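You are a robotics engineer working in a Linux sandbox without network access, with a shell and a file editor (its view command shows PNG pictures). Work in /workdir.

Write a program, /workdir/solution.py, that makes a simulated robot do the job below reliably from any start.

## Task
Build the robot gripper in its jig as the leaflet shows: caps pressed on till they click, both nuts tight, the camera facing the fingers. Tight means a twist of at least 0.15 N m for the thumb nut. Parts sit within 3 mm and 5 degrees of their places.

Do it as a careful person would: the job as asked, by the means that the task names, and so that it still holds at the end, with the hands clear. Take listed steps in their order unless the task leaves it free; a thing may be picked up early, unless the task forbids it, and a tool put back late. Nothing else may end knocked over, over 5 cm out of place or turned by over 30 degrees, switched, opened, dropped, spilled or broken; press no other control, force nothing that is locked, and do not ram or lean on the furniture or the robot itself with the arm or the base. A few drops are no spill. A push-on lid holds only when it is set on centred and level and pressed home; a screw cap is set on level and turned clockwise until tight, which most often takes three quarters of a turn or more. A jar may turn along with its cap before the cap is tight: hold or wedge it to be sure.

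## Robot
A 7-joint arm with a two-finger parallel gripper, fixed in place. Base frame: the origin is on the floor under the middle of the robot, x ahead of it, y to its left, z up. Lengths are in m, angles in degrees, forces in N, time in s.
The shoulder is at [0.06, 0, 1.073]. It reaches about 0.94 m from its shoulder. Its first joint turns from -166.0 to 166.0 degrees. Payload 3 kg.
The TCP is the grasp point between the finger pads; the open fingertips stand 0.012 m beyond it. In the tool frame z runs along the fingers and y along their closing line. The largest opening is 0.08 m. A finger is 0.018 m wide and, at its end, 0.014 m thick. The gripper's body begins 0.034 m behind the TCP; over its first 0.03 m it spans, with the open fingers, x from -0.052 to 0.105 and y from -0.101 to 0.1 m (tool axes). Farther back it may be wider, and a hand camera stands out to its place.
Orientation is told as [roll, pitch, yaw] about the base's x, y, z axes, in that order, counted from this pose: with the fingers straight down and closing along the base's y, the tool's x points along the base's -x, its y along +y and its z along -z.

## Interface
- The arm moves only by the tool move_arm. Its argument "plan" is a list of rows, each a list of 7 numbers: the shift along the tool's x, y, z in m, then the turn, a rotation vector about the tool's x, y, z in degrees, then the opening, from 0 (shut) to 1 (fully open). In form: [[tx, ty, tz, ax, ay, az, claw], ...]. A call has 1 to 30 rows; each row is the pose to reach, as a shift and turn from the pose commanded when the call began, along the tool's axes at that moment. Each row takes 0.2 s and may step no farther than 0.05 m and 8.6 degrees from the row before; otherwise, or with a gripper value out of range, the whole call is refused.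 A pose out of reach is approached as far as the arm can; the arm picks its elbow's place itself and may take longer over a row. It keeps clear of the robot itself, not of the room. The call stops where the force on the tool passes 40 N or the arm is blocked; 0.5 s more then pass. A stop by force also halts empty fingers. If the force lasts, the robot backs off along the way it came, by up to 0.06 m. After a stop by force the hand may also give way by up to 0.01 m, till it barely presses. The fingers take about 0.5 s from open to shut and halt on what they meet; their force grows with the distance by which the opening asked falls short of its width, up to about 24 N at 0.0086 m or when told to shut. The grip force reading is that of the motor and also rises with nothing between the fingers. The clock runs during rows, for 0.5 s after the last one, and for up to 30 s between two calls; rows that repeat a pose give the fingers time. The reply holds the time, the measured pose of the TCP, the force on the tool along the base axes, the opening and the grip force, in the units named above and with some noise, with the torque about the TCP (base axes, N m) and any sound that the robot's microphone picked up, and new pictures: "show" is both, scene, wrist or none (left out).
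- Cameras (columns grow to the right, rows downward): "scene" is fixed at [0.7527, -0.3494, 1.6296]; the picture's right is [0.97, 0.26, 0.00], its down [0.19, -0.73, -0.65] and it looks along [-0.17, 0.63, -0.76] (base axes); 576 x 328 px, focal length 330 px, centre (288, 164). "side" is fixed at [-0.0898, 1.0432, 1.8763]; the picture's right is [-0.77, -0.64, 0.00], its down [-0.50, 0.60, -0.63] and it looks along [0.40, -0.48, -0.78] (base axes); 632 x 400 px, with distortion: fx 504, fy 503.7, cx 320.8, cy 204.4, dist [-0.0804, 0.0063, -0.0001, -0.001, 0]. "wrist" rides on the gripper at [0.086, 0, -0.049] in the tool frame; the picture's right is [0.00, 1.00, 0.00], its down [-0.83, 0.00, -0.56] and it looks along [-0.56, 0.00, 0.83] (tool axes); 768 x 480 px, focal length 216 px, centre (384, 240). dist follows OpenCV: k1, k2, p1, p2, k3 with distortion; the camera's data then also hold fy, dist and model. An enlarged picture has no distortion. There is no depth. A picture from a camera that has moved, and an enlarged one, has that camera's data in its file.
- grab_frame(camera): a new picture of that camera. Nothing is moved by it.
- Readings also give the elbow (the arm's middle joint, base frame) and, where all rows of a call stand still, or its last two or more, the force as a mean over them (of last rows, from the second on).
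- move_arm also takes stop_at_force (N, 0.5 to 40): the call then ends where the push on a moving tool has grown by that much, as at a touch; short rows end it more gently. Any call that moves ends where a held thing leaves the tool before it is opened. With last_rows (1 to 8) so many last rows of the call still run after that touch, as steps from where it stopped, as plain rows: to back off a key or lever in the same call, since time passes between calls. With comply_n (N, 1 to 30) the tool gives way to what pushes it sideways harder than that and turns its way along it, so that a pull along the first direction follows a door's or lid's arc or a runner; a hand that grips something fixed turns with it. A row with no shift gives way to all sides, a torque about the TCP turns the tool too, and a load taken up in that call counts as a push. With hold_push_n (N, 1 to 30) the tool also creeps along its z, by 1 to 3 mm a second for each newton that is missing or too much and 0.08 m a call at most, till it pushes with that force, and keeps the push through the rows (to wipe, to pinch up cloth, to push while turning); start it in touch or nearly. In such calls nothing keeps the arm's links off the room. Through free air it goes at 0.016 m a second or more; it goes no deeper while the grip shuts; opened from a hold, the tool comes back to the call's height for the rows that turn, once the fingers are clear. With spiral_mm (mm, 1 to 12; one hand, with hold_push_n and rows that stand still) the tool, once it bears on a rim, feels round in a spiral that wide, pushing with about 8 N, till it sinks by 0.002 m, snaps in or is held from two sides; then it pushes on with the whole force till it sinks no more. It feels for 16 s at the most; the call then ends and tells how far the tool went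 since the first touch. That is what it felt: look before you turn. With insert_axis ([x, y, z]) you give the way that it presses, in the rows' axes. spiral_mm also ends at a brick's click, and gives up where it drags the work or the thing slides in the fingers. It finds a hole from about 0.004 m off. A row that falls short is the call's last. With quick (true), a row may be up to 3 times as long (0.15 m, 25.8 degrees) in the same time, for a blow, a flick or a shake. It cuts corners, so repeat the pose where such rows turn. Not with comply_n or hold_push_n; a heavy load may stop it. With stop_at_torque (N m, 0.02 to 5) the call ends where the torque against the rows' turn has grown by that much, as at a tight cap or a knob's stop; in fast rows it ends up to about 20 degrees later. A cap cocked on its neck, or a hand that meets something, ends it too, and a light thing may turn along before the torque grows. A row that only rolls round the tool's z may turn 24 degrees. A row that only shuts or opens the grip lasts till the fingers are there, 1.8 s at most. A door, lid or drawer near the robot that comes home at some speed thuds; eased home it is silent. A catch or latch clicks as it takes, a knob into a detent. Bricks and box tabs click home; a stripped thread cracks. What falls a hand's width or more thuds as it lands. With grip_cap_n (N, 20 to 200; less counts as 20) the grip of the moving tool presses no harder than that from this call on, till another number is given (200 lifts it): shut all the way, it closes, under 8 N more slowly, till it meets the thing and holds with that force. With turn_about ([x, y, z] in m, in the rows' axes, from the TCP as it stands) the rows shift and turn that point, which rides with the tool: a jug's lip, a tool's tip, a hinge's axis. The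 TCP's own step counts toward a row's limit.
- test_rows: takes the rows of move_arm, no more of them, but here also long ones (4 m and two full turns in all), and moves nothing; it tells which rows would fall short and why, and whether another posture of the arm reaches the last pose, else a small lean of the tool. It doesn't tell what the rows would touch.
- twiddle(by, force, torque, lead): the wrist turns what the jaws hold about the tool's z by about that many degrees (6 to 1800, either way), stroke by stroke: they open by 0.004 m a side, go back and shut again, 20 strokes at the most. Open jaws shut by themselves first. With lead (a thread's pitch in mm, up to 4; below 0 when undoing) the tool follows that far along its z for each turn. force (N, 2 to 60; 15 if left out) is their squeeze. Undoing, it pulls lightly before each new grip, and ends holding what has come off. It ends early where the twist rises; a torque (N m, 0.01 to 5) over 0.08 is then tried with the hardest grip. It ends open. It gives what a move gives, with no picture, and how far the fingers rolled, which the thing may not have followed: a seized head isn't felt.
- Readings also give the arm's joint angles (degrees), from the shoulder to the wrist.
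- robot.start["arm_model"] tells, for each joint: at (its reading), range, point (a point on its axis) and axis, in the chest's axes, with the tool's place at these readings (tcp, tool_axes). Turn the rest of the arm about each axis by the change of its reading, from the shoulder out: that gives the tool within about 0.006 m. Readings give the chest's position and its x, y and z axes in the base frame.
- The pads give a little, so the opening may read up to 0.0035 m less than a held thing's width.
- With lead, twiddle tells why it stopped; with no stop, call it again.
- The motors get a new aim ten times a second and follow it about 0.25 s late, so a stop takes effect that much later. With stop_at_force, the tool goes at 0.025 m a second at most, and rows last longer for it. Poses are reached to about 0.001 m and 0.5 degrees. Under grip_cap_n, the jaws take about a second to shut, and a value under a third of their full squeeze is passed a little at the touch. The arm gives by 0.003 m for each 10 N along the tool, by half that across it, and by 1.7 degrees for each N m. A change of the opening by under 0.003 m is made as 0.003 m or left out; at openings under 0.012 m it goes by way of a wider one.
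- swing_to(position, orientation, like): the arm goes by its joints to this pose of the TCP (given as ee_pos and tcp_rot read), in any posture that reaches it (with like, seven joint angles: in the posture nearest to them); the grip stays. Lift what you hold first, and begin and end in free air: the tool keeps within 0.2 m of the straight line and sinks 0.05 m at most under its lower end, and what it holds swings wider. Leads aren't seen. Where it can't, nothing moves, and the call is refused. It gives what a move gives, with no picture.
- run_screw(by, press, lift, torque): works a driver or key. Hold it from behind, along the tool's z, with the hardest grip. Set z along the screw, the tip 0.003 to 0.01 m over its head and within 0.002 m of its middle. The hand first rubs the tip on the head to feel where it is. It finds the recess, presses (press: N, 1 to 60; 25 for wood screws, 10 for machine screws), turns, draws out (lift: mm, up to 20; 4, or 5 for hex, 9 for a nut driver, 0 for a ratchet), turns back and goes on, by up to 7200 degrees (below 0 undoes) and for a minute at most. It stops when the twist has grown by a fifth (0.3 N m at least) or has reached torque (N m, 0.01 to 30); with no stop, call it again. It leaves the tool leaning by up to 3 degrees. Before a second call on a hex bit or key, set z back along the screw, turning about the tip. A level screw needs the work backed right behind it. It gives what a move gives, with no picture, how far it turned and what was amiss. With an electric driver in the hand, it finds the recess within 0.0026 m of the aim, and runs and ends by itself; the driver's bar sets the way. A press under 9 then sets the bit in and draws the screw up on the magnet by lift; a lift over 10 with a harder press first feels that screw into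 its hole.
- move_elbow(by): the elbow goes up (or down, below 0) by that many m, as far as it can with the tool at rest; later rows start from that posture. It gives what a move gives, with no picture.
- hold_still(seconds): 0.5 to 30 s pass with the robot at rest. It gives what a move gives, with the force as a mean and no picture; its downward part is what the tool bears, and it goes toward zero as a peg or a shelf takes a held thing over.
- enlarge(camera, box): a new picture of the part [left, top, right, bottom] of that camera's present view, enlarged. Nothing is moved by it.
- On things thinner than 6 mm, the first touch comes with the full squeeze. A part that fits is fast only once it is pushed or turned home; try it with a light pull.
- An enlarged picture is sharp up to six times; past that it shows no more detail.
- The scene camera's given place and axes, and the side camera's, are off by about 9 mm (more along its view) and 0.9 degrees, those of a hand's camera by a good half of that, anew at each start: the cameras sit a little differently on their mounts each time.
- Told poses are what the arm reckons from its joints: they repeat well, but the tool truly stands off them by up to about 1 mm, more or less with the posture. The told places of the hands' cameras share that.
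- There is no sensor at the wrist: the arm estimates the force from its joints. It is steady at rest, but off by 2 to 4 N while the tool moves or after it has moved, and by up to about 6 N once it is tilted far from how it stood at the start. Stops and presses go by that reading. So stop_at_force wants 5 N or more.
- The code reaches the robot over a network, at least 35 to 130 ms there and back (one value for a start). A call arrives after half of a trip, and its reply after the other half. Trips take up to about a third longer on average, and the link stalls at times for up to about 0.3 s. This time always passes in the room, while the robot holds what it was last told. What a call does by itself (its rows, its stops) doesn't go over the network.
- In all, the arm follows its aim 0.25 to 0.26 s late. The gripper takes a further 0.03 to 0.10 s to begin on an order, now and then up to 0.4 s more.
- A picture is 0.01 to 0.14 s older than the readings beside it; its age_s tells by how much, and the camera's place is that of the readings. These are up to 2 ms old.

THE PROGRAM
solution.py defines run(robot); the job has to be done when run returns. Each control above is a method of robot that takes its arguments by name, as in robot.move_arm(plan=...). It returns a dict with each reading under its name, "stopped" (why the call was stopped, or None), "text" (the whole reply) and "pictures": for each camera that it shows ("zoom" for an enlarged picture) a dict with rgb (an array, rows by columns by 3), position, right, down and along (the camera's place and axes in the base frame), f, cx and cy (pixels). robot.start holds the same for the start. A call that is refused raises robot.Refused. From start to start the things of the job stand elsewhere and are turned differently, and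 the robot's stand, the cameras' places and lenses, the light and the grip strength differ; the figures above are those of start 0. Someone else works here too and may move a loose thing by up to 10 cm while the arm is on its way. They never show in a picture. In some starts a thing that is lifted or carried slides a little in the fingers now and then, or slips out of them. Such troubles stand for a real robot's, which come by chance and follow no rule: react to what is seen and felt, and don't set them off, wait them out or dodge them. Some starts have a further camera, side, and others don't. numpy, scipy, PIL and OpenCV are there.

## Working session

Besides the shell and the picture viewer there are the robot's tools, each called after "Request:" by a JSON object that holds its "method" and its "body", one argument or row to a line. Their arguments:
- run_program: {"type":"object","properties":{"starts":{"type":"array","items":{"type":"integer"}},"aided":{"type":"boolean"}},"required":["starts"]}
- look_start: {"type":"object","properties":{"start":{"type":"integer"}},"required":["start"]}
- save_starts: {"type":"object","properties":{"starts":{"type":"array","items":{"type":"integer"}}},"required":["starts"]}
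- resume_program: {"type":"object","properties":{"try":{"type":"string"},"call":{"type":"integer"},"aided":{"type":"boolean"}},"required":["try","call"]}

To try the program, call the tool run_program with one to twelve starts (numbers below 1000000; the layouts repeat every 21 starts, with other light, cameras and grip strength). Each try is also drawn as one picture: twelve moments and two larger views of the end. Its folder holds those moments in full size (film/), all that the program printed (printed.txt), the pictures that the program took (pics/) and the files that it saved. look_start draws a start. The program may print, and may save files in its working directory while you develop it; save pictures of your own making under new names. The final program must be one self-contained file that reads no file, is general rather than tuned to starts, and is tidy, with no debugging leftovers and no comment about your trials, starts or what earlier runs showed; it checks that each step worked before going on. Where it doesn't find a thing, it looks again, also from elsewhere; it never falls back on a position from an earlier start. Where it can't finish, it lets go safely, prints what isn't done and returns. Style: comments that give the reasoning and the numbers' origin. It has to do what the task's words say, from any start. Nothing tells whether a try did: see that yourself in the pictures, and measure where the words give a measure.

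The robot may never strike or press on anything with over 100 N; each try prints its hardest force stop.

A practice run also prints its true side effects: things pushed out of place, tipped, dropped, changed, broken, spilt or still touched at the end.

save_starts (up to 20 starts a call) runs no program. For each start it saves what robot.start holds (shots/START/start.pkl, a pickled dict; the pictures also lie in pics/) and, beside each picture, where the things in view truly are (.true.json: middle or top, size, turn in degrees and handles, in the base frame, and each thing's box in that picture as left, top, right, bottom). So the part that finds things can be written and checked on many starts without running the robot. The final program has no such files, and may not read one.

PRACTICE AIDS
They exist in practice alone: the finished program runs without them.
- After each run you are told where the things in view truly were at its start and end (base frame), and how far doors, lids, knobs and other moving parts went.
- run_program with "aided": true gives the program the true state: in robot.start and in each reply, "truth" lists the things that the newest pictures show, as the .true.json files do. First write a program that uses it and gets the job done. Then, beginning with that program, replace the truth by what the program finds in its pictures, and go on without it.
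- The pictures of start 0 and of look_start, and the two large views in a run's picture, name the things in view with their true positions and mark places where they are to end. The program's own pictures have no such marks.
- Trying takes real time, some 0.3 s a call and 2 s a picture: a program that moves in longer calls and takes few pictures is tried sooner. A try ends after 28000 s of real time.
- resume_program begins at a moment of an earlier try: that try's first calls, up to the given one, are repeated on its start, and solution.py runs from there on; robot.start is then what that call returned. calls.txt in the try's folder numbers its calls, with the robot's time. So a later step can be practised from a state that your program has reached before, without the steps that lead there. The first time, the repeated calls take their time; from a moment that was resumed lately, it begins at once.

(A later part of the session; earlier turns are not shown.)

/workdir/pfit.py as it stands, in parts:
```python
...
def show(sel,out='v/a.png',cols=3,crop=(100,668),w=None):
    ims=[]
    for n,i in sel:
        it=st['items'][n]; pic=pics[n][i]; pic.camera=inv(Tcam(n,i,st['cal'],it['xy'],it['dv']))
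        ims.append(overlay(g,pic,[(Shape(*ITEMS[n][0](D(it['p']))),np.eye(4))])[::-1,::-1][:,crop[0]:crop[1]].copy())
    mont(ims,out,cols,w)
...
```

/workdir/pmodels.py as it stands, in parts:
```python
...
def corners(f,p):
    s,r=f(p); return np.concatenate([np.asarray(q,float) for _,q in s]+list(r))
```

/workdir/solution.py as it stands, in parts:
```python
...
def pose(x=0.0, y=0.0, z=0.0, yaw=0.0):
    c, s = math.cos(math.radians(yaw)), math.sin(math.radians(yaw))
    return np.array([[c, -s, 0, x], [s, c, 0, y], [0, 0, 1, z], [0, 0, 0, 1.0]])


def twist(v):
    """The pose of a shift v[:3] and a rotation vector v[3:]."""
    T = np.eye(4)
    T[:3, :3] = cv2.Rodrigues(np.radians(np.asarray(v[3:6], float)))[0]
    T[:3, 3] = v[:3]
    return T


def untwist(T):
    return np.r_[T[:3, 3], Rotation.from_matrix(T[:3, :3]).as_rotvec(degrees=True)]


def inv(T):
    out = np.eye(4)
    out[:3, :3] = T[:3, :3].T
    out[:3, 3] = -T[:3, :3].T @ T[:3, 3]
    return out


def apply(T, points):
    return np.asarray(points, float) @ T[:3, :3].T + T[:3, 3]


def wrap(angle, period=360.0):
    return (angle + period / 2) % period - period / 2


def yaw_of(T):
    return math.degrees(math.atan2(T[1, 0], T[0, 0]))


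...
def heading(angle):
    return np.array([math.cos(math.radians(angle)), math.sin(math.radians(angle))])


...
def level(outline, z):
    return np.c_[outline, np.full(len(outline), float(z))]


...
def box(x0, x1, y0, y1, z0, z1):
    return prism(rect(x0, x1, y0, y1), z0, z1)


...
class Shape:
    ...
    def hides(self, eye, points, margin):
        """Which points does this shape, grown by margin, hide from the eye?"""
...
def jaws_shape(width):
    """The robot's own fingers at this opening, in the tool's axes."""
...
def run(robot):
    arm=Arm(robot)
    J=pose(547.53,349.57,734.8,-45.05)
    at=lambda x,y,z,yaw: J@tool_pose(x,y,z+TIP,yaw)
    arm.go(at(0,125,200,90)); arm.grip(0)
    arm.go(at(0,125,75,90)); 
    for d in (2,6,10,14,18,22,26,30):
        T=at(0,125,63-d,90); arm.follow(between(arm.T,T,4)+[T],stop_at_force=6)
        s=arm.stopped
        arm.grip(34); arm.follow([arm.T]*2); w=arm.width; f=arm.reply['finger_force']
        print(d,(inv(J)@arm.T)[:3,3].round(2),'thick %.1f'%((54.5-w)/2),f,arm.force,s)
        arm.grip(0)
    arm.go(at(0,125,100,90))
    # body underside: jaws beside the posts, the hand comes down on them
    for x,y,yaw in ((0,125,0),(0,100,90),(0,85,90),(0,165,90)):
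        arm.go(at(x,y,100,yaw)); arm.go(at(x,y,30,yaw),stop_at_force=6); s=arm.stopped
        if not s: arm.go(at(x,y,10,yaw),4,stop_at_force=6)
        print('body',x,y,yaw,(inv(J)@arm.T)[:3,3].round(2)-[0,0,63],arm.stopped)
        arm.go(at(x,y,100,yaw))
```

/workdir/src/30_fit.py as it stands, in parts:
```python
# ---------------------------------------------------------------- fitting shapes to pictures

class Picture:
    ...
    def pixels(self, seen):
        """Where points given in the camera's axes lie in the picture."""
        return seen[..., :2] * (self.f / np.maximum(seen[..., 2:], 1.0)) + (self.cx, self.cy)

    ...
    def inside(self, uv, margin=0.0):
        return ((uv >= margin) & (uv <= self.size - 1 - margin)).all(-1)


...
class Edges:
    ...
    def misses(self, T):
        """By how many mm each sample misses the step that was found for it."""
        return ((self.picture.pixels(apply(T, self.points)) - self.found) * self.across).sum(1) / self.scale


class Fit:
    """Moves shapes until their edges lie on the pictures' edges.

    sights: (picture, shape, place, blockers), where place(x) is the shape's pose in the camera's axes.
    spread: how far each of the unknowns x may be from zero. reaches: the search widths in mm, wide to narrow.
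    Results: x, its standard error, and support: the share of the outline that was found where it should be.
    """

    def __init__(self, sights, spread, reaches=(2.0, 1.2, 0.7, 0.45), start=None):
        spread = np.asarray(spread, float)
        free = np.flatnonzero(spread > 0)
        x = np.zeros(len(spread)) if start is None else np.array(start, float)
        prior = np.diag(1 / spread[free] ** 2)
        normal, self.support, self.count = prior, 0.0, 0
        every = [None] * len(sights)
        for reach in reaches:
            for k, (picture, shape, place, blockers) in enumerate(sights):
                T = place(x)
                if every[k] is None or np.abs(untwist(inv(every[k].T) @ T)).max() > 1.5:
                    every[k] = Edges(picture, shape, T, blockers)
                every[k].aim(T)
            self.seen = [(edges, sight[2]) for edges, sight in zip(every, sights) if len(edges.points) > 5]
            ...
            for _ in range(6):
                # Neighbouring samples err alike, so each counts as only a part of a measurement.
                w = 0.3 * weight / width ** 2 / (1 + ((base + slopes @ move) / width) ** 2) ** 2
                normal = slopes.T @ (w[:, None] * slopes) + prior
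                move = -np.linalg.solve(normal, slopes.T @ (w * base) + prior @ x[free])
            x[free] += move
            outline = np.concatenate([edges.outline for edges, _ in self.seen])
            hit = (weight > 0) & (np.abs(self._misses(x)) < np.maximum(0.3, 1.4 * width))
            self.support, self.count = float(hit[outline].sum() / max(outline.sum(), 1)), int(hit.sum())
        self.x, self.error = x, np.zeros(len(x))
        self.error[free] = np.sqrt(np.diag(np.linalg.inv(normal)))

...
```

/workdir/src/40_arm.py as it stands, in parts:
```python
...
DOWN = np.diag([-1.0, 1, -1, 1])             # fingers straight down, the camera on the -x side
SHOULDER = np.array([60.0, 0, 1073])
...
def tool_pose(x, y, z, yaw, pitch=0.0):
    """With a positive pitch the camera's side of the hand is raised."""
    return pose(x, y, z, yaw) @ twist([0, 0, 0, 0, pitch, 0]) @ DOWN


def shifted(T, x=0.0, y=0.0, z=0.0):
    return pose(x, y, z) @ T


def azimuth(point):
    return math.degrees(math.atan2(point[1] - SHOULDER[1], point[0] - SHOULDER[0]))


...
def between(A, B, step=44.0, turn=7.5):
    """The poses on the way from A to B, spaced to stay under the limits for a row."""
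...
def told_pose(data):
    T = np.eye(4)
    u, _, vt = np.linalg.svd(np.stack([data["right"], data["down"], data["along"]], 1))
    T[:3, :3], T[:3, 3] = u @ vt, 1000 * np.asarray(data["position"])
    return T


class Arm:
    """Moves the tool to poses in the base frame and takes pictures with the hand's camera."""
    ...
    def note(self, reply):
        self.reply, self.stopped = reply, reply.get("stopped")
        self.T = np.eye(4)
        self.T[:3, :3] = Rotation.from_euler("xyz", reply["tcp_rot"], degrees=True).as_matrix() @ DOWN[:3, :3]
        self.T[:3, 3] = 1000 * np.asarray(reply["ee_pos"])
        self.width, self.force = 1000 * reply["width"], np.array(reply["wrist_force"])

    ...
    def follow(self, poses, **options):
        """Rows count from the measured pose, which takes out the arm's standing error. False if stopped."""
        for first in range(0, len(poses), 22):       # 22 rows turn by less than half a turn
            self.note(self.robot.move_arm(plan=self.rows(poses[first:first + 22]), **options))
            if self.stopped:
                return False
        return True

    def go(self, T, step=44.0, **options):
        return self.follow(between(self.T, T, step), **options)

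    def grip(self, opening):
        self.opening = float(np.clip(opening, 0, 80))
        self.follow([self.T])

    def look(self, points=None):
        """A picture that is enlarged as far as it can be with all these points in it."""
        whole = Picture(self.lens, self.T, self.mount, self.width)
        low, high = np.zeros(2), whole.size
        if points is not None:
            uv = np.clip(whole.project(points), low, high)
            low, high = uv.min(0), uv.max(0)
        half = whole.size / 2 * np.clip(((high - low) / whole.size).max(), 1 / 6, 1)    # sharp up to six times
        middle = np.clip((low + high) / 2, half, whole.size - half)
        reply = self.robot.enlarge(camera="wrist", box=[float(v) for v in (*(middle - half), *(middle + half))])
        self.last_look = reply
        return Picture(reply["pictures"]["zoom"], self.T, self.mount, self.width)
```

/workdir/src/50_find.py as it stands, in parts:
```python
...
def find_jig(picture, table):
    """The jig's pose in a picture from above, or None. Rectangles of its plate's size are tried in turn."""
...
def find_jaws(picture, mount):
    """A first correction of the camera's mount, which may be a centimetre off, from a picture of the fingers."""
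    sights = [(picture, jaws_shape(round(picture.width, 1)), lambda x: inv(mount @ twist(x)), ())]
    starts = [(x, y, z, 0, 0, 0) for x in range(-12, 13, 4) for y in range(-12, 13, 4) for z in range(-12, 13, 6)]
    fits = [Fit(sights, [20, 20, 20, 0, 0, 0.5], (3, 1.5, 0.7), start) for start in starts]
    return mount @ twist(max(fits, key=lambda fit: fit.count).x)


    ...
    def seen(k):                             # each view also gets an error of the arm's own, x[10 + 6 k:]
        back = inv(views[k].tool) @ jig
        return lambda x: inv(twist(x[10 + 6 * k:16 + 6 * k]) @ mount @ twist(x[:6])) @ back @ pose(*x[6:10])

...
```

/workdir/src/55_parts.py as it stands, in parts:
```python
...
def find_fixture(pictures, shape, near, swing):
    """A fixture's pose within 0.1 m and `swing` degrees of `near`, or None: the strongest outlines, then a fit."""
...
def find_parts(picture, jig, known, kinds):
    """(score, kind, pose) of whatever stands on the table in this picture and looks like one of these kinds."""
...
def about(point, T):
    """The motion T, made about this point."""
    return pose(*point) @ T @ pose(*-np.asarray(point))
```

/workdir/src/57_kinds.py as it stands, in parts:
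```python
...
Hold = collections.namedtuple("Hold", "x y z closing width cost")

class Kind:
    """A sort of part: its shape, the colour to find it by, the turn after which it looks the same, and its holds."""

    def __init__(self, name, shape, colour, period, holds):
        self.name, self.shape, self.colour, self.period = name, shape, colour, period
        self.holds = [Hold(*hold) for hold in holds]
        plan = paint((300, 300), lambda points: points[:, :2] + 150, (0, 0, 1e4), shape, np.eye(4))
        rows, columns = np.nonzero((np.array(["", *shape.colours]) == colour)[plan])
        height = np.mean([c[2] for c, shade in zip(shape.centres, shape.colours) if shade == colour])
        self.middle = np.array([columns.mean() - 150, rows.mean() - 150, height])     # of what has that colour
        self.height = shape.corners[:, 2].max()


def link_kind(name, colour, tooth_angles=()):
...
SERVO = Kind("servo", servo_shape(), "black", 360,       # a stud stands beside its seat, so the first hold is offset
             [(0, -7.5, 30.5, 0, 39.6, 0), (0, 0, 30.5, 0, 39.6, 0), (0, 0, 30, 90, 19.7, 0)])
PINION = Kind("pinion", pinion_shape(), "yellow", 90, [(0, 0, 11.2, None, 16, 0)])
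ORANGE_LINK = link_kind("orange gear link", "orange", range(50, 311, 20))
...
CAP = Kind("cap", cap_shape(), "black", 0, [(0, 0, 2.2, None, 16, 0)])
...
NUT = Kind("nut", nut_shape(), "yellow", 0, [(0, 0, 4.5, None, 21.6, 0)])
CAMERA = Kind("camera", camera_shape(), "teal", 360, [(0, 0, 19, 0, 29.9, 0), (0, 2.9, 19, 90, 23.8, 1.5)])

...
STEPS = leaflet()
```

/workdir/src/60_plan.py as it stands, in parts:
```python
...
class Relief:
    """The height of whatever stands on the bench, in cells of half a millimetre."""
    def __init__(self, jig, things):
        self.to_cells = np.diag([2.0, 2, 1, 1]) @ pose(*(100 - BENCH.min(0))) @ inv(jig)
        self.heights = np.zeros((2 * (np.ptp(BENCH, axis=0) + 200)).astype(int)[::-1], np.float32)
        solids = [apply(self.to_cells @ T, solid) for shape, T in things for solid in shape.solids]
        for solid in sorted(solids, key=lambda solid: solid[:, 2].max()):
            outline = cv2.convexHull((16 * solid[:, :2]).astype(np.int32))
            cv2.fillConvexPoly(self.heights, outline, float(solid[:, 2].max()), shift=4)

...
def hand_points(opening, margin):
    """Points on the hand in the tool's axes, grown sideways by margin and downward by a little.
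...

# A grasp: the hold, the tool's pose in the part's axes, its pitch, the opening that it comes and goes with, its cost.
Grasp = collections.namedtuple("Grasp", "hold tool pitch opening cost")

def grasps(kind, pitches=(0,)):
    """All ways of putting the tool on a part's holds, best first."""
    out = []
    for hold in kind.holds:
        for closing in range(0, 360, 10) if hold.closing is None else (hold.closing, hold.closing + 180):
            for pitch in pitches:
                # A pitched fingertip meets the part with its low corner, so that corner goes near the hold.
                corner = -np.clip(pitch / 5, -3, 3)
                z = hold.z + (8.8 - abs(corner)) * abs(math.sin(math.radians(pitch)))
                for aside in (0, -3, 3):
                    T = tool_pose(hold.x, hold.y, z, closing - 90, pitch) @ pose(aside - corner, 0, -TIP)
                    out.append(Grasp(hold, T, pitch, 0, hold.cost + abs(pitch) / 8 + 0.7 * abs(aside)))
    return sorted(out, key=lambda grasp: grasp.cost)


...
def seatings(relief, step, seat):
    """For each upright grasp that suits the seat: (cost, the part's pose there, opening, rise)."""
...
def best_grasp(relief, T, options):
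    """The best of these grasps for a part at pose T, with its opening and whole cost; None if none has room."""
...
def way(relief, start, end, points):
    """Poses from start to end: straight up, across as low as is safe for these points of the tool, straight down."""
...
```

View /workdir/v/a.png

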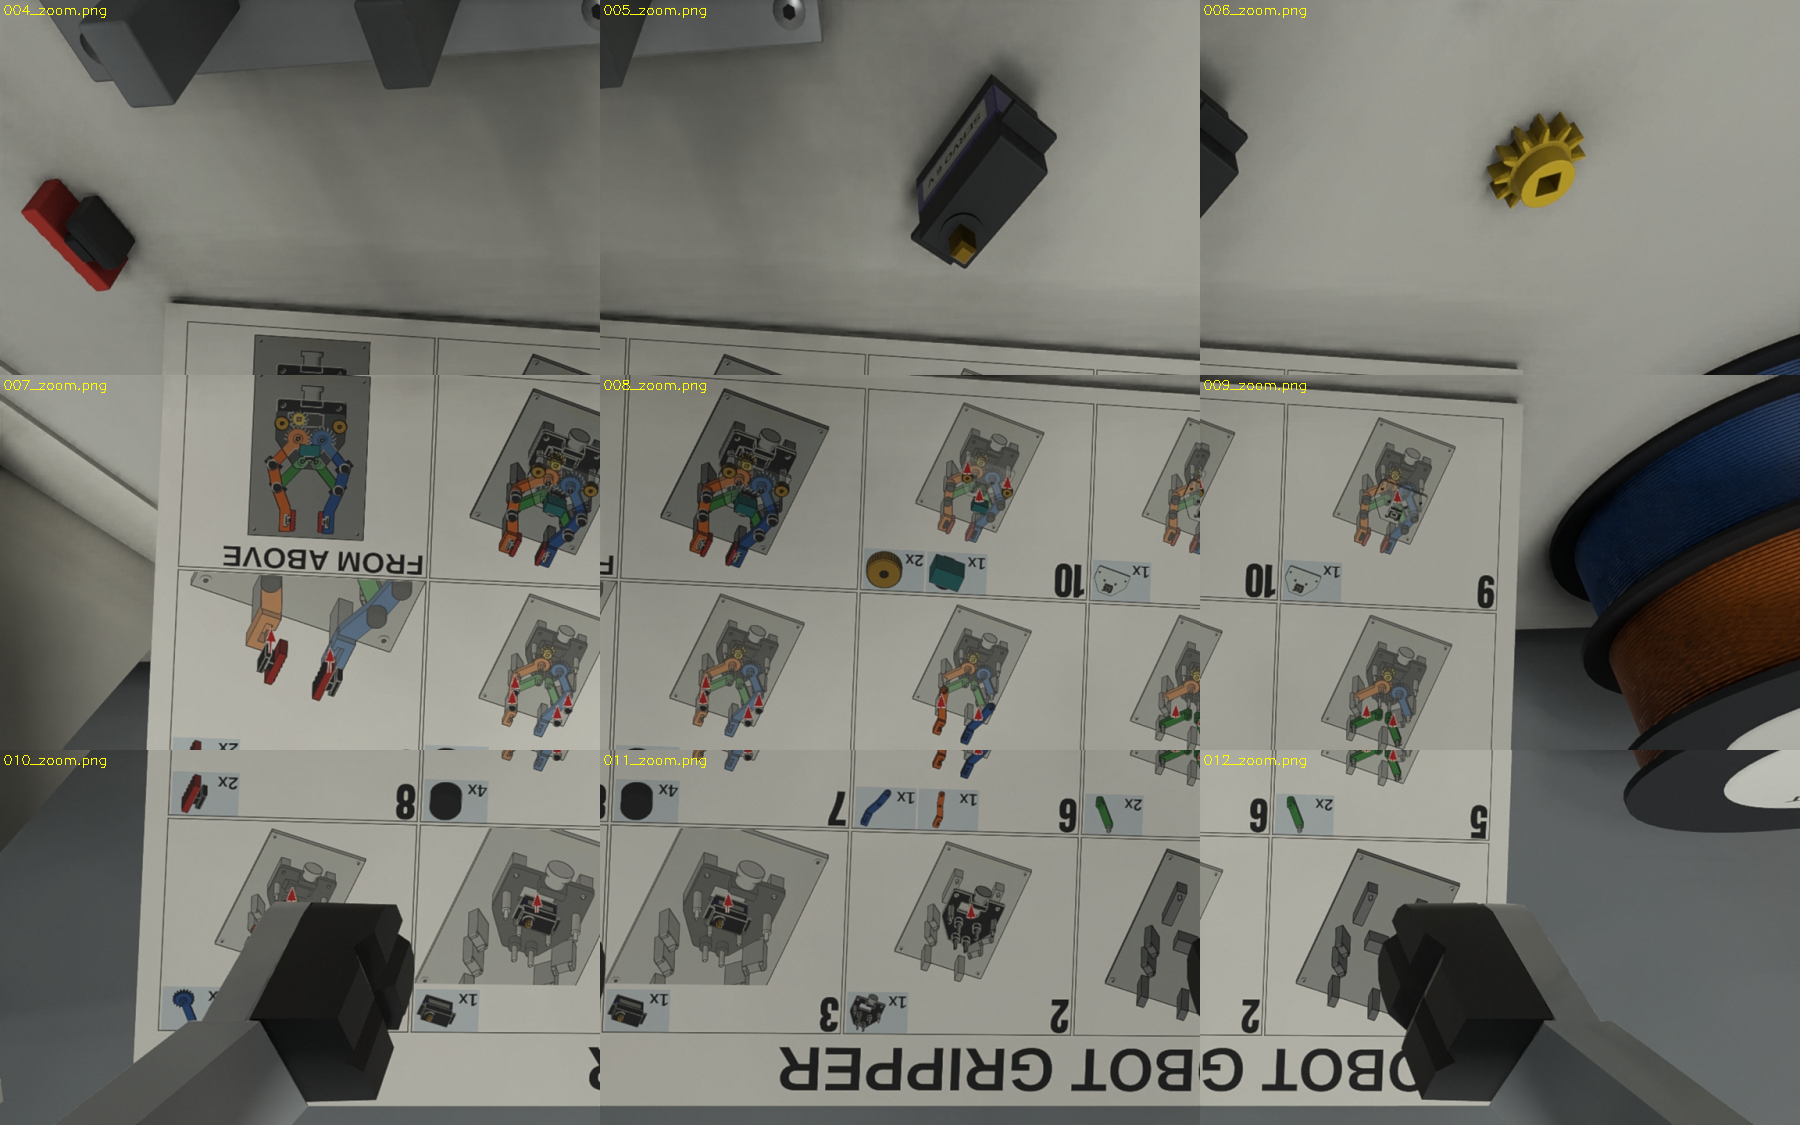

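```bash
cd /workdir; 
python - <<'E'
import re
p='src/30_fit.py'; s=open(p).read()
s=s.replace('''    Results: x, its standard error, and support: the share of the outline that was found where it should be.
''','''    Results: x; support, the share of the outline that was found where it should be; count, how many samples were.
''')
open(p,'w').write(s)
p='src/40_arm.py'; s=open(p).read()
s=s.replace('''    def go(self, T, step=44.0, **options):
        return self.follow(between(self.T, T, step), **options)
''','''    def go(self, T):
        """A plain move through free air. The last pose is repeated so that the arm is at rest for a picture."""
        return self.follow(between(self.T, T) + [T, T])

    def feel(self, T, step, force):
        """A slow move, `step` mm a row, that ends at a push of this many N. False if it did."""
        return self.follow(between(self.T, T, step, step) + [T], stop_at_force=force)
''')
s=s.replace("        self.last_look = reply\n","")
open(p,'w').write(s)
p='src/57_kinds.py'; s=open(p).read()
s=s.replace('''    def __init__(self, name, shape, colour, period, holds):
        self.name, self.shape, self.colour, self.period = name, shape, colour, period
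''','''    def __init__(self, name, shape, colour, period, holds, twins=()):
        self.name, self.shape, self.colour, self.period, self.twins = name, shape, colour, period, twins
''')
s=s.replace('''"""A sort of part: its shape, the colour to find it by, the turn after which it looks the same, and its holds."""''',
'''"""A sort of part: its shape, the colour to find it by, the turn after which it is the same, and its holds.

    twins: turns after which it looks nearly the same, and which only a close picture tells apart.
    """''')
s=s.replace('''        self.height = shape.corners[:, 2].max()
''','''        self.height = shape.corners[:, 2].max()
        self.underside = underside(shape)
''')
s=s.replace('''class Kind:''','''def underside(shape):
    """Points 3 mm apart on a shape as seen from below, and up to 3 mm round it."""
    lowest = np.full((300, 300), np.inf, np.float32)
    for solid in sorted(shape.solids, key=lambda solid: -solid[:, 2].min()):
        cv2.fillConvexPoly(lowest, cv2.convexHull(np.rint(solid[:, :2] + 150).astype(np.int32)), solid[:, 2].min())
    lowest = cv2.erode(lowest, np.ones((7, 7)))[::3, ::3]
    rows, columns = np.nonzero(lowest < 1000)
    return np.c_[3 * columns - 150, 3 * rows - 150, lowest[rows, columns]]


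class Kind:''')
s=s.replace("(0, 0, 30, 90, 19.7, 0)])","(0, 0, 30, 90, 19.7, 0)], [180])")
s=s.replace('''"yellow", 90, [(0, 0, 11.2, None, 16, 0)])''','''"yellow", 90, [(0, 0, 11.2, None, 16, 0)], [30, 60])''')
s=s.replace("(0, 2.9, 19, 90, 23.8, 1.5)])","(0, 2.9, 19, 90, 23.8, 1.5)], [180])")
open(p,'w').write(s)
E
cat > src/70_bench.py <<'E'
# ---------------------------------------------------------------- knowing the bench

TABLE = 735.0                                # a first guess; the calibration measures it
Loose = collections.namedtuple("Loose", "score kind T")


class GiveUp(Exception):
    """The job can't be taken any further."""


def overlap(a, b):
    """Do two sightings claim the same piece of the table?"""
    plans = [cv2.convexHull(apply(part.T, part.kind.shape.corners)[:, :2].astype(np.float32)) for part in (a, b)]
    return cv2.intersectConvexConvex(*plans)[0] > 0.25 * min(cv2.contourArea(plan) for plan in plans)


def around(point, radius, height=0.0):
    return box(-radius, radius, -radius, radius, 0, height) + point


class Bench:
    """What stands where, and the looking that keeps this up to date."""

    def __init__(self, arm):
        self.arm, self.jig, self.fixtures, self.loose, self.built = arm, None, [], [], []

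    def things(self, without=None):
        """(shape, pose) of everything known."""
        return ([(JIG, self.jig)] + self.fixtures + [(step.kind.shape, self.jig @ step.seat) for step in self.built]
                + [(part.kind.shape, part.T) for part in self.loose if part is not without])

    def relief(self, *more):
        return Relief(self.jig, self.things() + list(more))

    def blockers(self, picture, things):
        view = inv(picture.camera)
        return [(shape, view @ T) for shape, T in things + [(jaws_shape(round(picture.width)), picture.tool)]]

    def travel(self, T, load=np.zeros((0, 3))):
        """Takes the tool, with a load given by points in its axes, over everything known to T."""
        points = np.r_[hand_points(round(max(self.arm.width, self.arm.opening)), 4.0), load]
        return self.arm.follow(way(self.relief(), self.arm.T, T, points))

    def set_up(self):
        """Finds the jig, and uses it to find out how the hand's camera really sits."""
        arm = self.arm
        arm.go(shifted(arm.T, z=max(0.0, TABLE + 300 - arm.T[2, 3])))
        scene = told_pose(arm.robot.start["pictures"]["scene"])      # that camera looks at the place of work
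        aim = scene[:3, 3] + scene[:3, 2] * (TABLE - scene[2, 3]) / scene[2, 2]
        radius, close = np.clip(np.linalg.norm(aim[:2] - SHOULDER[:2]) - 20, 400, 700), None
        for turn in (0, -20, 20, -45, 45, -80, 80):
            way_out = azimuth(aim) + turn
            arm.go(tool_pose(*(SHOULDER[:2] + radius * heading(way_out)), TABLE + 300, way_out, 8))
            if close is None:
                arm.grip(30)
                close = arm.look(apply(arm.T, box(-12, 12, -32, 32, -10, 14)))
                arm.mount = find_jaws(close, arm.mount)
                arm.grip(80)
            jig = find_jig(arm.look(), TABLE)
            if jig is not None and self.calibrate(pose(*jig[:2, 3], TABLE, yaw_of(jig)), close):
                return
        raise GiveUp("the jig wasn't found")

    def calibrate(self, jig, close):
        arm, views, middle = self.arm, [], apply(jig, (0, 20, 135))
        for yaw in azimuth(middle) + np.array([-80, 5, 90, 170]):
            arm.go(tool_pose(*(middle[:2] + 10 * heading(yaw)), middle[2], yaw))
            views.append(arm.look(apply(jig, JIG.corners)))
        arm.go(shifted(arm.T, z=165))
        mount, jig, support = calibrate(arm.mount, jig, views, close)
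        if support > 0.6:
            arm.mount, self.jig = mount, jig
        return self.jig is not None

    def overhead(self, x, y, turn=0.0, pitch=8.0, height=340.0):
        """A tool pose above a point of the jig's axes, drawn in toward the robot as far as the reach needs."""
        place = apply(self.jig, (x, y, height))
        out = place[:2] - SHOULDER[:2]
        place[:2] = SHOULDER[:2] + out * min(1.0, 690 / np.linalg.norm(out))
        return tool_pose(*place, azimuth(place) + np.clip(wrap(yaw_of(self.jig) + 90 + turn - azimuth(place) - 45) + 45,
                                                          -90, 180), pitch)

    def find_fixtures(self):
        """The leaflet, the poster, the spool and the stand: the hand must miss them, and their colours mislead."""
        arm, pictures, missing = self.arm, [], list(FIXTURES)
        for stands in ((200, -200), (380, 0, -380)):
            for x in stands:
                arm.go(self.overhead(x, 0, pitch=-25, height=330))
                pictures.append(arm.look())
            for fixture in list(missing):
                shape, near, swing = fixture
                T = find_fixture(pictures, shape, self.jig @ pose(*near), swing)
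                if T is not None:
                    self.fixtures.append((shape, T))
                    missing.remove(fixture)
            if not missing:
                break

    def scan(self, turn=0.0, until=None):
        """Looks over the whole bench in eight tiles, or till a part of one kind is seen."""
        for x in (-420, -140, 140, 420):
            self.travel(self.overhead(x, 35, turn))
            for near, far in ((-205, 70), (-10, 265)):
                self.review(self.arm.look(apply(self.jig, box(x - 190, x + 190, near, far, 0, 1))))
            if until and self.sightings(until):
                break

    def sightings(self, kind):
        return sorted((part for part in self.loose if part.kind is kind), key=lambda part: -part.score)

    def review(self, picture):
        """Forgets the loose parts that the picture should show, and notes those that it does show."""
        def in_view(part):
            others = self.blockers(picture, self.things(part))
            points = apply(inv(picture.camera) @ part.T, part.kind.shape.points[::8])
            hidden = np.any([shape.hides(inv(T)[:3, 3], apply(inv(T), points), 0) for shape, T in others], axis=0)
            return picture.inside(picture.pixels(points), 4).all() and hidden.mean() < 0.2

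        self.loose = [part for part in self.loose if not in_view(part)]
        kinds = list(dict.fromkeys(step.kind for step in STEPS if step not in self.built))
        for least in (0.6, 0.45):            # the sure ones first: they may hide others, or be taken for them
            for part in sorted((Loose(*found) for found in find_parts(picture, self.jig, self.things(), kinds)),
                               key=lambda part: -part.score):
                if part.score > least and not any(overlap(part, other) for other in self.loose):
                    self.loose.append(part)

    def refit(self, part, pictures, twins=()):
        """The pose of a loose part from close pictures, and the fit's support."""
        kind, best = part.kind, None
        blockers = [self.blockers(picture, self.things(part)) for picture in pictures]
        for yaw in (0, *twins):
            T = part.T @ about((0, 0, 0), pose(yaw=yaw))
            sights = [(picture, kind.shape, lambda x, seen=inv(picture.camera) @ T: seen @ about(kind.middle, pose(*x)),
                       others) for picture, others in zip(pictures, blockers)]
            fit = Fit(sights, [2, 2, 0.6, 4 * bool(kind.period)], (3, 2, 1.2, 0.7, 0.45))
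            if best is None or fit.share > best[0].share:
                best = fit, T @ about(kind.middle, pose(*fit.x))
        return best[1], best[0].support

    def measure(self, picture, others):
        """The poses of the jig (None) and the built parts as the arm must reckon them from where it now stands.

        The arm errs by up to 1 mm with its posture, and each part has some 0.5 mm of play in its seat.
        """
        view, focus = inv(picture.camera), apply(self.jig, (0, 0, 50))
        things = {None: (JIG, self.jig), **{step: (step.kind.shape, self.jig @ step.seat) for step in self.built}}

        def placed(step, x):
            T = about(focus, twist(x[:6])) @ things[step][1]
            k = 6 + 3 * self.built.index(step) if step else 0
            return T @ pose(x[k], x[k + 1], 0, x[k + 2]) if step else T

        sights = [(picture, things[step][0], lambda x, step=step: view @ placed(step, x),
                   self.blockers(picture, [thing for key, thing in things.items() if key is not step] + others))
                  for step in things]
        play = [value for step in self.built for value in (0.5, 0.5, 1.0 * bool(step.kind.period))]
        fit = Fit(sights, [0.8, 0.8, 0.6, 0.1, 0.1, 0.2] + play)
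        return {step: placed(step, fit.x) for step in things}


def seat_among(step, seen):
    """A step's seat, given where its hosts were seen."""
    ends = [apply(seen[host] @ (inv(host.seat) if host else np.eye(4)) @ step.seat, point) for point, host in step.hosts]
    nominal = seen[None] @ step.seat
    (x, y, _), (dx, dy, _) = apply(inv(nominal), ends[0]), nominal[:3, :3].T @ (ends[1] - ends[0])
    due = step.hosts[1][0]
    return nominal @ pose(x, y, 0, math.degrees(math.atan2(dy, dx) - math.atan2(due[1], due[0])))


E
cat > src/80_job.py <<'E'
# ---------------------------------------------------------------- handling the parts

TOUCH = 6                                    # N; the force reading wanders by up to 4 N on the move
PITCHES = (0, 15, -15, 30, -30, 45)


class Builder:
    """Fetches each part, sets it in its seat and checks it."""

    def __init__(self, robot):
        self.arm = Arm(robot)
        self.bench = Bench(self.arm)
        self.kind = self.grasp = self.held = None        # what is in the jaws, by which grasp, its pose in the tool

    def build(self):
        self.bench.set_up()
        self.bench.find_fixtures()
        self.bench.scan()
        for step in STEPS:
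            self.do(step)

    def do(self, step):
        seat = self.bench.jig @ step.seat
        seats = seatings(self.bench.relief((step.kind.shape, seat)), step, seat)
        suited = [grasp._replace(cost=grasp.cost + seats[k][0], seat=seats[k][1:])
                  for k, grasp in enumerate(grasps(step.kind)) if k in seats]
        for _ in range(8):
            if not self.pick(step.kind, suited):
                continue
            if self.grasp.seat is None:
                self.put_down(suited)
            elif self.insert(step):
                self.bench.built.append(step)
                return
        raise GiveUp(f"the {step.name} couldn't be fitted")

    def choose(self, part, suited):
        """A grasp that also suits the seat if there is one, else any that gets the part off the table."""
        relief = self.bench.relief()
        return best_grasp(relief, part.T, suited) or best_grasp(relief, part.T, grasps(part.kind, PITCHES))

    def pick(self, kind, suited):
        arm, bench = self.arm, self.bench
        for turn in (0, 60, -60):
            if not bench.sightings(kind):
                bench.scan(turn, kind)
        if not bench.sightings(kind):
            raise GiveUp(f"no {kind.name} was found")
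        part = bench.sightings(kind)[0]
        grasp = self.choose(part, suited)
        if grasp is None:
            raise GiveUp(f"the {kind.name} can't be got hold of")
        arm.opening = grasp.opening
        bench.travel(part.T @ grasp.tool @ pose(z=-75))
        middle = apply(part.T, kind.middle * (1, 1, 0))
        first = arm.look(np.r_[around(middle, 55), apply(part.T, kind.shape.corners)])
        bench.review(first)
        near = [part for part in bench.sightings(kind) if np.linalg.norm(apply(part.T, kind.middle)[:2] - middle[:2]) < 30]
        if not near:
            return False
        T, support = bench.refit(near[0], [first], kind.twins)
        bench.loose = [other for other in bench.loose if other is not near[0]]
        if support < 0.45:
            return False
        part = Loose(1.0, kind, T)
        bench.loose.append(part)
        grasp = self.choose(part, suited)
        if grasp is None:
            return False
        target = T @ grasp.tool
        arm.opening = grasp.opening
        above = target @ pose(z=-(kind.height - grasp.hold.z + 12))
        bench.travel(above)
        arm.feel(target @ pose(z=-(kind.height - grasp.hold.z + 3)), 3, TOUCH)
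        if not arm.feel(target, 2.5, TOUCH):
            arm.go(above)
            return False
        second = arm.look(np.r_[apply(T, kind.shape.corners), around(apply(T, grasp.hold[:3]), 16)])
        T, support = bench.refit(part, [second])
        off = apply(inv(arm.T) @ T, grasp.hold[:3]) - apply(inv(grasp.tool), grasp.hold[:3])
        if support < 0.45 or np.abs(off).max() > 2:
            arm.go(above)
            return False
        arm.grip(0)
        if abs(arm.width - grasp.hold.width + 1.5) > 3:
            arm.grip(grasp.opening)
            arm.go(above)
            return False
        bench.loose = [other for other in bench.loose if other is not part]
        self.kind, self.grasp = kind, grasp
        self.held = shifted(inv(grasp.tool), off[0], 0, off[2])
        return True

    def carry(self, T):
        """Takes the held part to the pose T."""
        return self.bench.travel(T @ inv(self.held), apply(self.held, self.kind.underside))

    def refit_held(self, picture):
        """Finds the part's pose in the jaws anew: it may have slid or tipped between them."""
        kind, view = self.kind, inv(self.arm.mount)
        pivot = apply(self.held, self.grasp.hold[:3])
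        sights = [(picture, kind.shape, lambda x: view @ about(pivot, twist(x)) @ self.held,
                   [(jaws_shape(round(picture.width)), view)])]
        fit = Fit(sights, [0.7, 0.3, 0.5, 0.7, 1.5, 1.5 * bool(kind.period)])
        self.held = about(pivot, twist(fit.x)) @ self.held
        return fit.support > 0.4

    def put_down(self, suited):
        """Sets the held part on a free spot, turned so that it can be taken anew by a grasp that suits its seat."""
        arm, bench, kind, grasp = self.arm, self.bench, self.kind, self.grasp
        relief, here = bench.relief(), apply(arm.T @ self.held, kind.middle)
        grid = np.stack(np.meshgrid(np.arange(-540, 541, 20), np.arange(-140, 181, 20)), -1).reshape(-1, 2)
        spots = apply(bench.jig, level(grid, 0))
        spots = spots[np.abs(np.linalg.norm(spots[:, :2] - SHOULDER[:2], axis=1) - 600) < 140]
        best = None
        for spot in sorted(spots, key=lambda spot: np.linalg.norm(spot - here)):
            for yaw in range(0, 360, 20):
                T = pose(*spot, yaw) @ pose(*-kind.middle[:2])
                room = np.concatenate([kind.underside + (*15 * heading(a), 0) for a in range(0, 360, 60)])
                if relief.rise(T, room + (0, 0, 800 - 800)) > 0.5:
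                    continue
                down = best_grasp(relief, T, [grasp._replace(tool=inv(self.held), cost=0)])
                again = down and best_grasp(relief, T, suited[:12])
                if again:
                    cost = down.cost + again.cost + np.linalg.norm(spot - here) / 100
                    if best is None or cost < best[0]:
                        best = cost, T, down.opening
            if best and np.linalg.norm(spot - here) > np.linalg.norm(best[1][:3, 3] - here) + 80:
                break
        if best is None:
            raise GiveUp(f"there is no room to take the {kind.name} anew")
        _, T, opening = best
        self.carry(shifted(T, z=12))
        arm.feel(shifted(T, z=-1.5) @ inv(self.held), 1.5, TOUCH)
        self.let_go(opening)
        bench.loose.append(Loose(1.0, kind, T))

    def let_go(self, opening):
        arm = self.arm
        arm.grip(opening)
        arm.feel(arm.T @ pose(z=-(self.kind.height - self.grasp.hold.z + 5)), 5, 15)
        self.kind = None

    def insert(self, step):
        arm, bench, kind = self.arm, self.bench, self.kind
        planned, opening, rise = self.grasp.seat
        turn = inv(bench.jig @ step.seat) @ planned
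        self.carry(shifted(planned, z=step.entry + 16))
        picture = arm.look(np.r_[apply(arm.T @ self.held, kind.shape.corners), apply(planned, kind.shape.corners),
                                 around(apply(planned, self.grasp.hold[:3]), 25)])
        self.refit_held(picture)
        seat = seat_among(step, bench.measure(picture, [(kind.shape, arm.T @ self.held)])) @ turn
        home = seat @ inv(self.held)
        for height in (step.entry + 9, step.entry + 2.5):
            arm.feel(shifted(home, z=height), 2, TOUCH)
        arm.feel(shifted(home, z=rise or -1.0), 1.2, 8)
        short = arm.T[2, 3] - home[2, 3] - rise
        self.note(step, short)
        if kind is CAP:
            arm.feel(shifted(home, z=-8), 0.7, 26)
            self.note(step, arm.T[2, 3] - home[2, 3])
            arm.go(shifted(arm.T, z=4))
        if kind is NUT:
            for _ in range(4):
                arm.note(arm.robot.twiddle(by=1800, force=15, torque=0.22, lead=0.8))
                self.note(step, arm.T[2, 3] - home[2, 3])
                if arm.T[2, 3] - home[2, 3] < 1:
                    break
        self.let_go(opening)
        arm.go(shifted(home, z=50))
        return self.check(step)

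    def note(self, step, short):
        pass

    def check(self, step):
        arm, bench, kind = self.arm, self.bench, step.kind
        nominal = bench.jig @ step.seat
        picture = arm.look(np.r_[apply(nominal, kind.shape.corners), around(apply(nominal, kind.middle), 40)])
        seat = seat_among(step, bench.measure(picture, [(kind.shape, nominal)]))
        view = inv(picture.camera)
        sights = [(picture, kind.shape, lambda x: view @ seat @ about(kind.middle, twist(x)),
                   bench.blockers(picture, bench.things()))]
        fits = [Fit(sights, [1, 1, 6, 2, 2, 3 * bool(kind.period)], start=[0, 0, z, 0, 0, 0]) for z in range(0, 13, 3)]
        fit = max(fits, key=lambda fit: fit.count)
        return True


def run(robot):
    try:
        Builder(robot).build()
    except GiveUp as reason:
        print("Not done:", reason)
E
python - <<'E'
p='/workdir/src/30_fit.py'; s=open(p).read()
s=s.replace("normal, self.support, self.count = prior, 0.0, 0","normal, self.support, self.share, self.count = prior, 0.0, 0.0, 0")
s=s.replace('''            self.support, self.count = float(hit[outline].sum() / max(outline.sum(), 1)), int(hit.sum())
''','''            self.support = float(hit[outline].sum() / max(outline.sum(), 1))
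            self.share, self.count = float(hit.mean()), int(hit.sum())
''')
open(p,'w').write(s)
p='/workdir/src/60_plan.py'; s=open(p).read()
s=s.replace('''# A grasp: the hold, the tool's pose in the part's axes, its pitch, the opening that it comes and goes with, its cost.
Grasp = collections.namedtuple("Grasp", "hold tool pitch opening cost")''','''# A grasp: the hold, the tool's pose in the part's axes, its pitch, the opening that it comes with, its cost and,
# if it suits the part's seat, the part's pose there, the opening to leave with and the height to let go at.
Grasp = collections.namedtuple("Grasp", "hold tool pitch opening cost seat")''')
s=s.replace("hold.cost + abs(pitch) / 8 + 0.7 * abs(aside)))","hold.cost + abs(pitch) / 8 + 0.7 * abs(aside), None))")
s=s.replace('''        self.heights = np.zeros((2 * (np.ptp(BENCH, axis=0) + 200)).astype(int)[::-1], np.float32)''','''        self.heights = np.zeros((2 * (np.ptp(BENCH, axis=0) + 200)).astype(int)[::-1], np.float32)''')
open(p,'w').write(s)
p='/workdir/src/80_job.py'; s=open(p).read()
s=s.replace("room + (0, 0, 800 - 800)","room")
open(p,'w').write(s)
E
cat > devwrap.py <<'E'


# ================================================================ DEV ONLY
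import pickle as _pk, time as _tm, base64 as _b64, traceback as _tb, zlib as _zl
np.set_printoptions(suppress=True, linewidth=200, precision=2)
_LOG = open('log.txt', 'w'); _S = dict(calls=0, pics=0, t0=_tm.time(), pic=None, builder=None)
def _log(*a):
    print('[%d %.0f]' % (_S['calls'], _tm.time() - _S['t0']), *a, file=_LOG); _LOG.flush()
class _Robot:
    def __init__(s, r): s._r = r; s.start = r.start; s.Refused = r.Refused
    def __getattr__(s, n):
        f = getattr(s._r, n)
        def g(**k):
            _S['calls'] += 1
            r = f(**k)
            if n != 'enlarge':
                extra = {a: b for a, b in r.items() if a not in ('clock','ee_pos','tcp_rot','wrist_force','moment','width','finger_force','joint angles','elbow','chest position','chest axes','text','pictures','stopped','truth') and b is not None}
                _log('   ', n, len(k.get('plan', ())), {a: b for a, b in k.items() if a != 'plan'} or '', 't%.0f' % r['clock'], np.array(r['ee_pos']) * 1000, np.array(r['tcp_rot']), 'F', np.array(r['wrist_force']), 'w%.1f' % (r['width'] * 1000), 'g%.0f' % r['finger_force'], 'STOP ' + str(r['stopped']) if r.get('stopped') else '', extra or '')
                if n != 'move_arm' or 'click' in r['text'] or 'thud' in r['text']: _log('      TEXT', r['text'].split('clock')[0][:600].replace('\n', ' | '))
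            return r
        return g
_look = Arm.look
def _look2(s, points=None):
    p = _look(s, points); p.n = _S['calls']; _S['pic'] = p
    _pk.dump((dict(rgb=cv2.imencode('.png', p.rgb)[1], f=p.f, cx=p.cx + .5, cy=p.cy + .5), p.tool, s.mount, p.width, _state(_S['builder'])), open('p%03d.pkl' % p.n, 'wb'))
    _log('    look f=%.0f' % p.f); return p
Arm.look = _look2
_fit = Fit.__init__
def _fit2(s, *a, **k):
    _fit(s, *a, **k); _S.setdefault('fits', []).append(s)
Fit.__init__ = _fit2
def _draw(name, fits):
    p = _S['pic']; im = (255 * (p.rgb[..., ::-1] / 255.) ** 0.6).astype(np.uint8).copy()
    for f in fits:
        for e, place in getattr(f, 'seen', []):
            if e.picture is not p: continue
            T = place(f.x); uv = p.pixels(apply(T, e.points)); ok = (e.weight > 0) & (np.abs(e.misses(T)) < 0.3)
            for (u, v), o in zip(np.rint(uv).astype(int), ok):
                if 0 <= u < im.shape[1] and 0 <= v < im.shape[0]: im[v, u] = (0, 255, 0) if o else (0, 0, 255)
    cv2.putText(im, name, (4, 14), 0, 0.5, (0, 255, 255), 1)
    cv2.imwrite('o%03d_%s.jpg' % (p.n, name.split()[0]), im, [1, 92])
def _fmt(v):
    if isinstance(v, np.ndarray) and v.shape == (4, 4): return str(np.r_[v[:3, 3], yaw_of(v)])
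    if isinstance(v, Loose): return '%s %.2f %s' % (v.kind.name, v.score, _fmt(v.T))
    if isinstance(v, Grasp): return 'grasp(hold %s tool %s pitch %s open %.1f cost %.1f seat %s)' % (tuple(v.hold)[:5], _fmt(v.tool @ DOWN), v.pitch, v.opening, v.cost, v.seat and v.seat[1:])
    if isinstance(v, (Step, Kind)): return v.name
    if isinstance(v, tuple): return '(' + ', '.join(_fmt(x) for x in v) + ')'
    if isinstance(v, (list, dict, Picture)): return '.'
    if isinstance(v, float): return '%.2f' % v
    return str(v) if len(str(v)) < 80 else '.'
def _trace(cls, name, fits=0, pre=False):
    f = getattr(cls, name, None)
    if f is None: return
    def g(s, *a, **k):
        if pre: _log('>', name, *[_fmt(x) for x in a])
        n0 = len(_S.setdefault('fits', [])); t = _tm.process_time()
        r = f(s, *a, **k)
        _log('<', name, *[_fmt(x) for x in a], '->', _fmt(r), 'cpu %.1f' % (_tm.process_time() - t))
        if fits:
            fs = _S['fits'][n0:]
            for q in sorted(fs, key=lambda q: -q.count)[:fits]: _log('      fit sup %.2f share %.2f n %d x' % (q.support, q.share, q.count), q.x[:30], 'err', q.error[:6])
            if fs and _S['pic'] is not None: _draw(name + ' ' + ' '.join(_fmt(x) for x in a)[:40], [max(fs, key=lambda q: q.count)])
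            del _S['fits'][n0:]
        elif name in ('review', 'set_up', 'find_fixtures'): del _S['fits'][n0:]
        if name == 'scan': _log('      loose', '; '.join(_fmt(x) for x in s.loose))
        if name == 'find_fixtures': _log('      fixtures', *[_fmt(inv(s.jig) @ T) for _, T in s.fixtures], 'jig', _fmt(s.jig), 'mount', untwist(inv(s.arm.told_mount) @ s.arm.mount))
        if name in ('scan', 'do', 'pick'): _save()
        return r
    setattr(cls, name, g)
_KINDS = {st.kind.name: st.kind for st in STEPS}
def _state(b):
    be = b.bench; shapes = [f[0] for f in FIXTURES]
    return dict(mount=b.arm.mount, told=b.arm.told_mount, lens={k: v for k, v in b.arm.lens.items() if k in ('f', 'cx', 'cy')}, opening=b.arm.opening, jig=be.jig, T=b.arm.T, width=b.arm.width,
                fixtures=[(shapes.index(s), T) for s, T in be.fixtures], loose=[(p.score, p.kind.name, p.T) for p in be.loose], built=[STEPS.index(s) for s in be.built],
                kind=b.kind and b.kind.name, held=b.held, grasp=b.grasp and (tuple(b.grasp.hold), *b.grasp[1:]))
def _restore(b, st):
    be = b.bench; a = b.arm
    a.mount, a.told_mount, a.opening = st['mount'], st['told'], st['opening']; a.lens = dict(st['lens'], rgb=np.zeros((480, 768, 3), np.uint8))
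    be.jig = st['jig']; be.fixtures = [(FIXTURES[k][0], T) for k, T in st['fixtures']]
    be.loose = [Loose(s, _KINDS[n], T) for s, n, T in st['loose']]; be.built = [STEPS[k] for k in st['built']]
    b.kind = st['kind'] and _KINDS[st['kind']]; b.held = st['held']; b.grasp = st['grasp'] and Grasp(Hold(*st['grasp'][0]), *st['grasp'][1:])
def _save():
    b = _S['builder']
    if b.kind is None:
        _pk.dump(_state(b), open('s%03d.pkl' % _S['calls'], 'wb')); _log('SAVED', _S['calls'], 'built', len(b.bench.built))
for _n in ('set_up', 'find_fixtures', 'scan', 'review'): _trace(Bench, _n)
for _n in ('refit', 'measure'): _trace(Bench, _n, 3)
for _n in ('refit_held', 'check', 'seated'): _trace(Builder, _n, 3)
for _n in ('choose', 'note'): _trace(Builder, _n)
for _n in ('do', 'pick', 'put_down', 'insert', 'press', 'tighten', 'recover'): _trace(Builder, _n, pre=True)
_init = Builder.__init__
def _init2(s, robot):
    if _RESUME:
        robot.start = dict(robot.start, pictures={'wrist': dict(right=[1, 0, 0], down=[0, 1, 0], along=[0, 0, 1], position=[0, 0, 0])})
    _init(s, robot); _S['builder'] = s
    if _RESUME:
        _restore(s, _pk.loads(_zl.decompress(_b64.b64decode(_RESUME[1])))); _S['calls'] = _RESUME[0]
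        s.bench.set_up = s.bench.find_fixtures = lambda: None
        scan = s.bench.scan; s.bench.scan = lambda *a, **k: scan(*a, **k) if a or k else None
        do = s.do; s.do = lambda step: None if step in s.bench.built else do(step)
    do2 = s.do
    def do3(step):
        if STEPS.index(step) >= _UNTIL: raise GiveUp('dev stop')
        return do2(step)
    s.do = do3
Builder.__init__ = _init2
_run = run
def run(robot):
    try: _run(_Robot(robot))
    except Exception: _log(_tb.format_exc()); print(_tb.format_exc())
    b = _S['builder']; print('built', len(b.bench.built), 'calls', _S['calls'], 'real %.0f s' % (_tm.time() - _S['t0']), 'cpu %.0f' % _tm.process_time())
E
cat > mk.py <<'E'
"""mk.py [until] [run call] -> dev solution.py"""
import sys,glob,base64,zlib,ast,subprocess
until=int(sys.argv[1]) if len(sys.argv)>1 else 99
res=None
if len(sys.argv)>3:
    d=glob.glob(f'/workdir/runs/{sys.argv[2]}*')[0]; res=(int(sys.argv[3]),base64.b64encode(zlib.compress(open(f'{d}/s{int(sys.argv[3]):03d}.pkl','rb').read())).decode())
src=''.join(open(f).read() for f in sorted(glob.glob('/workdir/src/[0-8]*.py')))
src+=f'\n_UNTIL={until}\n_RESUME={res!r}\n'+open('/workdir/devwrap.py').read()
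ast.parse(src); open('/workdir/solution.py','w').write(src); print(len(src.splitlines()),'lines')
E
python mk.py 3; python -c "
import time;t=time.time()
import os;os.chdir('/tmp');exec(open('/workdir/solution.py').read());print(time.time()-t, [len(s.kind.underside) for s in STEPS])"; python -m pyflakes solution.py 2>&1 | head
```

```text
1507 lines
0.7035017013549805 [1328, 171, 105, 281, 281, 171, 171, 304, 304, 49, 49, 49, 49, 79, 79, 1019, 77, 77, 127]
python3.13: No module named pyflakes
```

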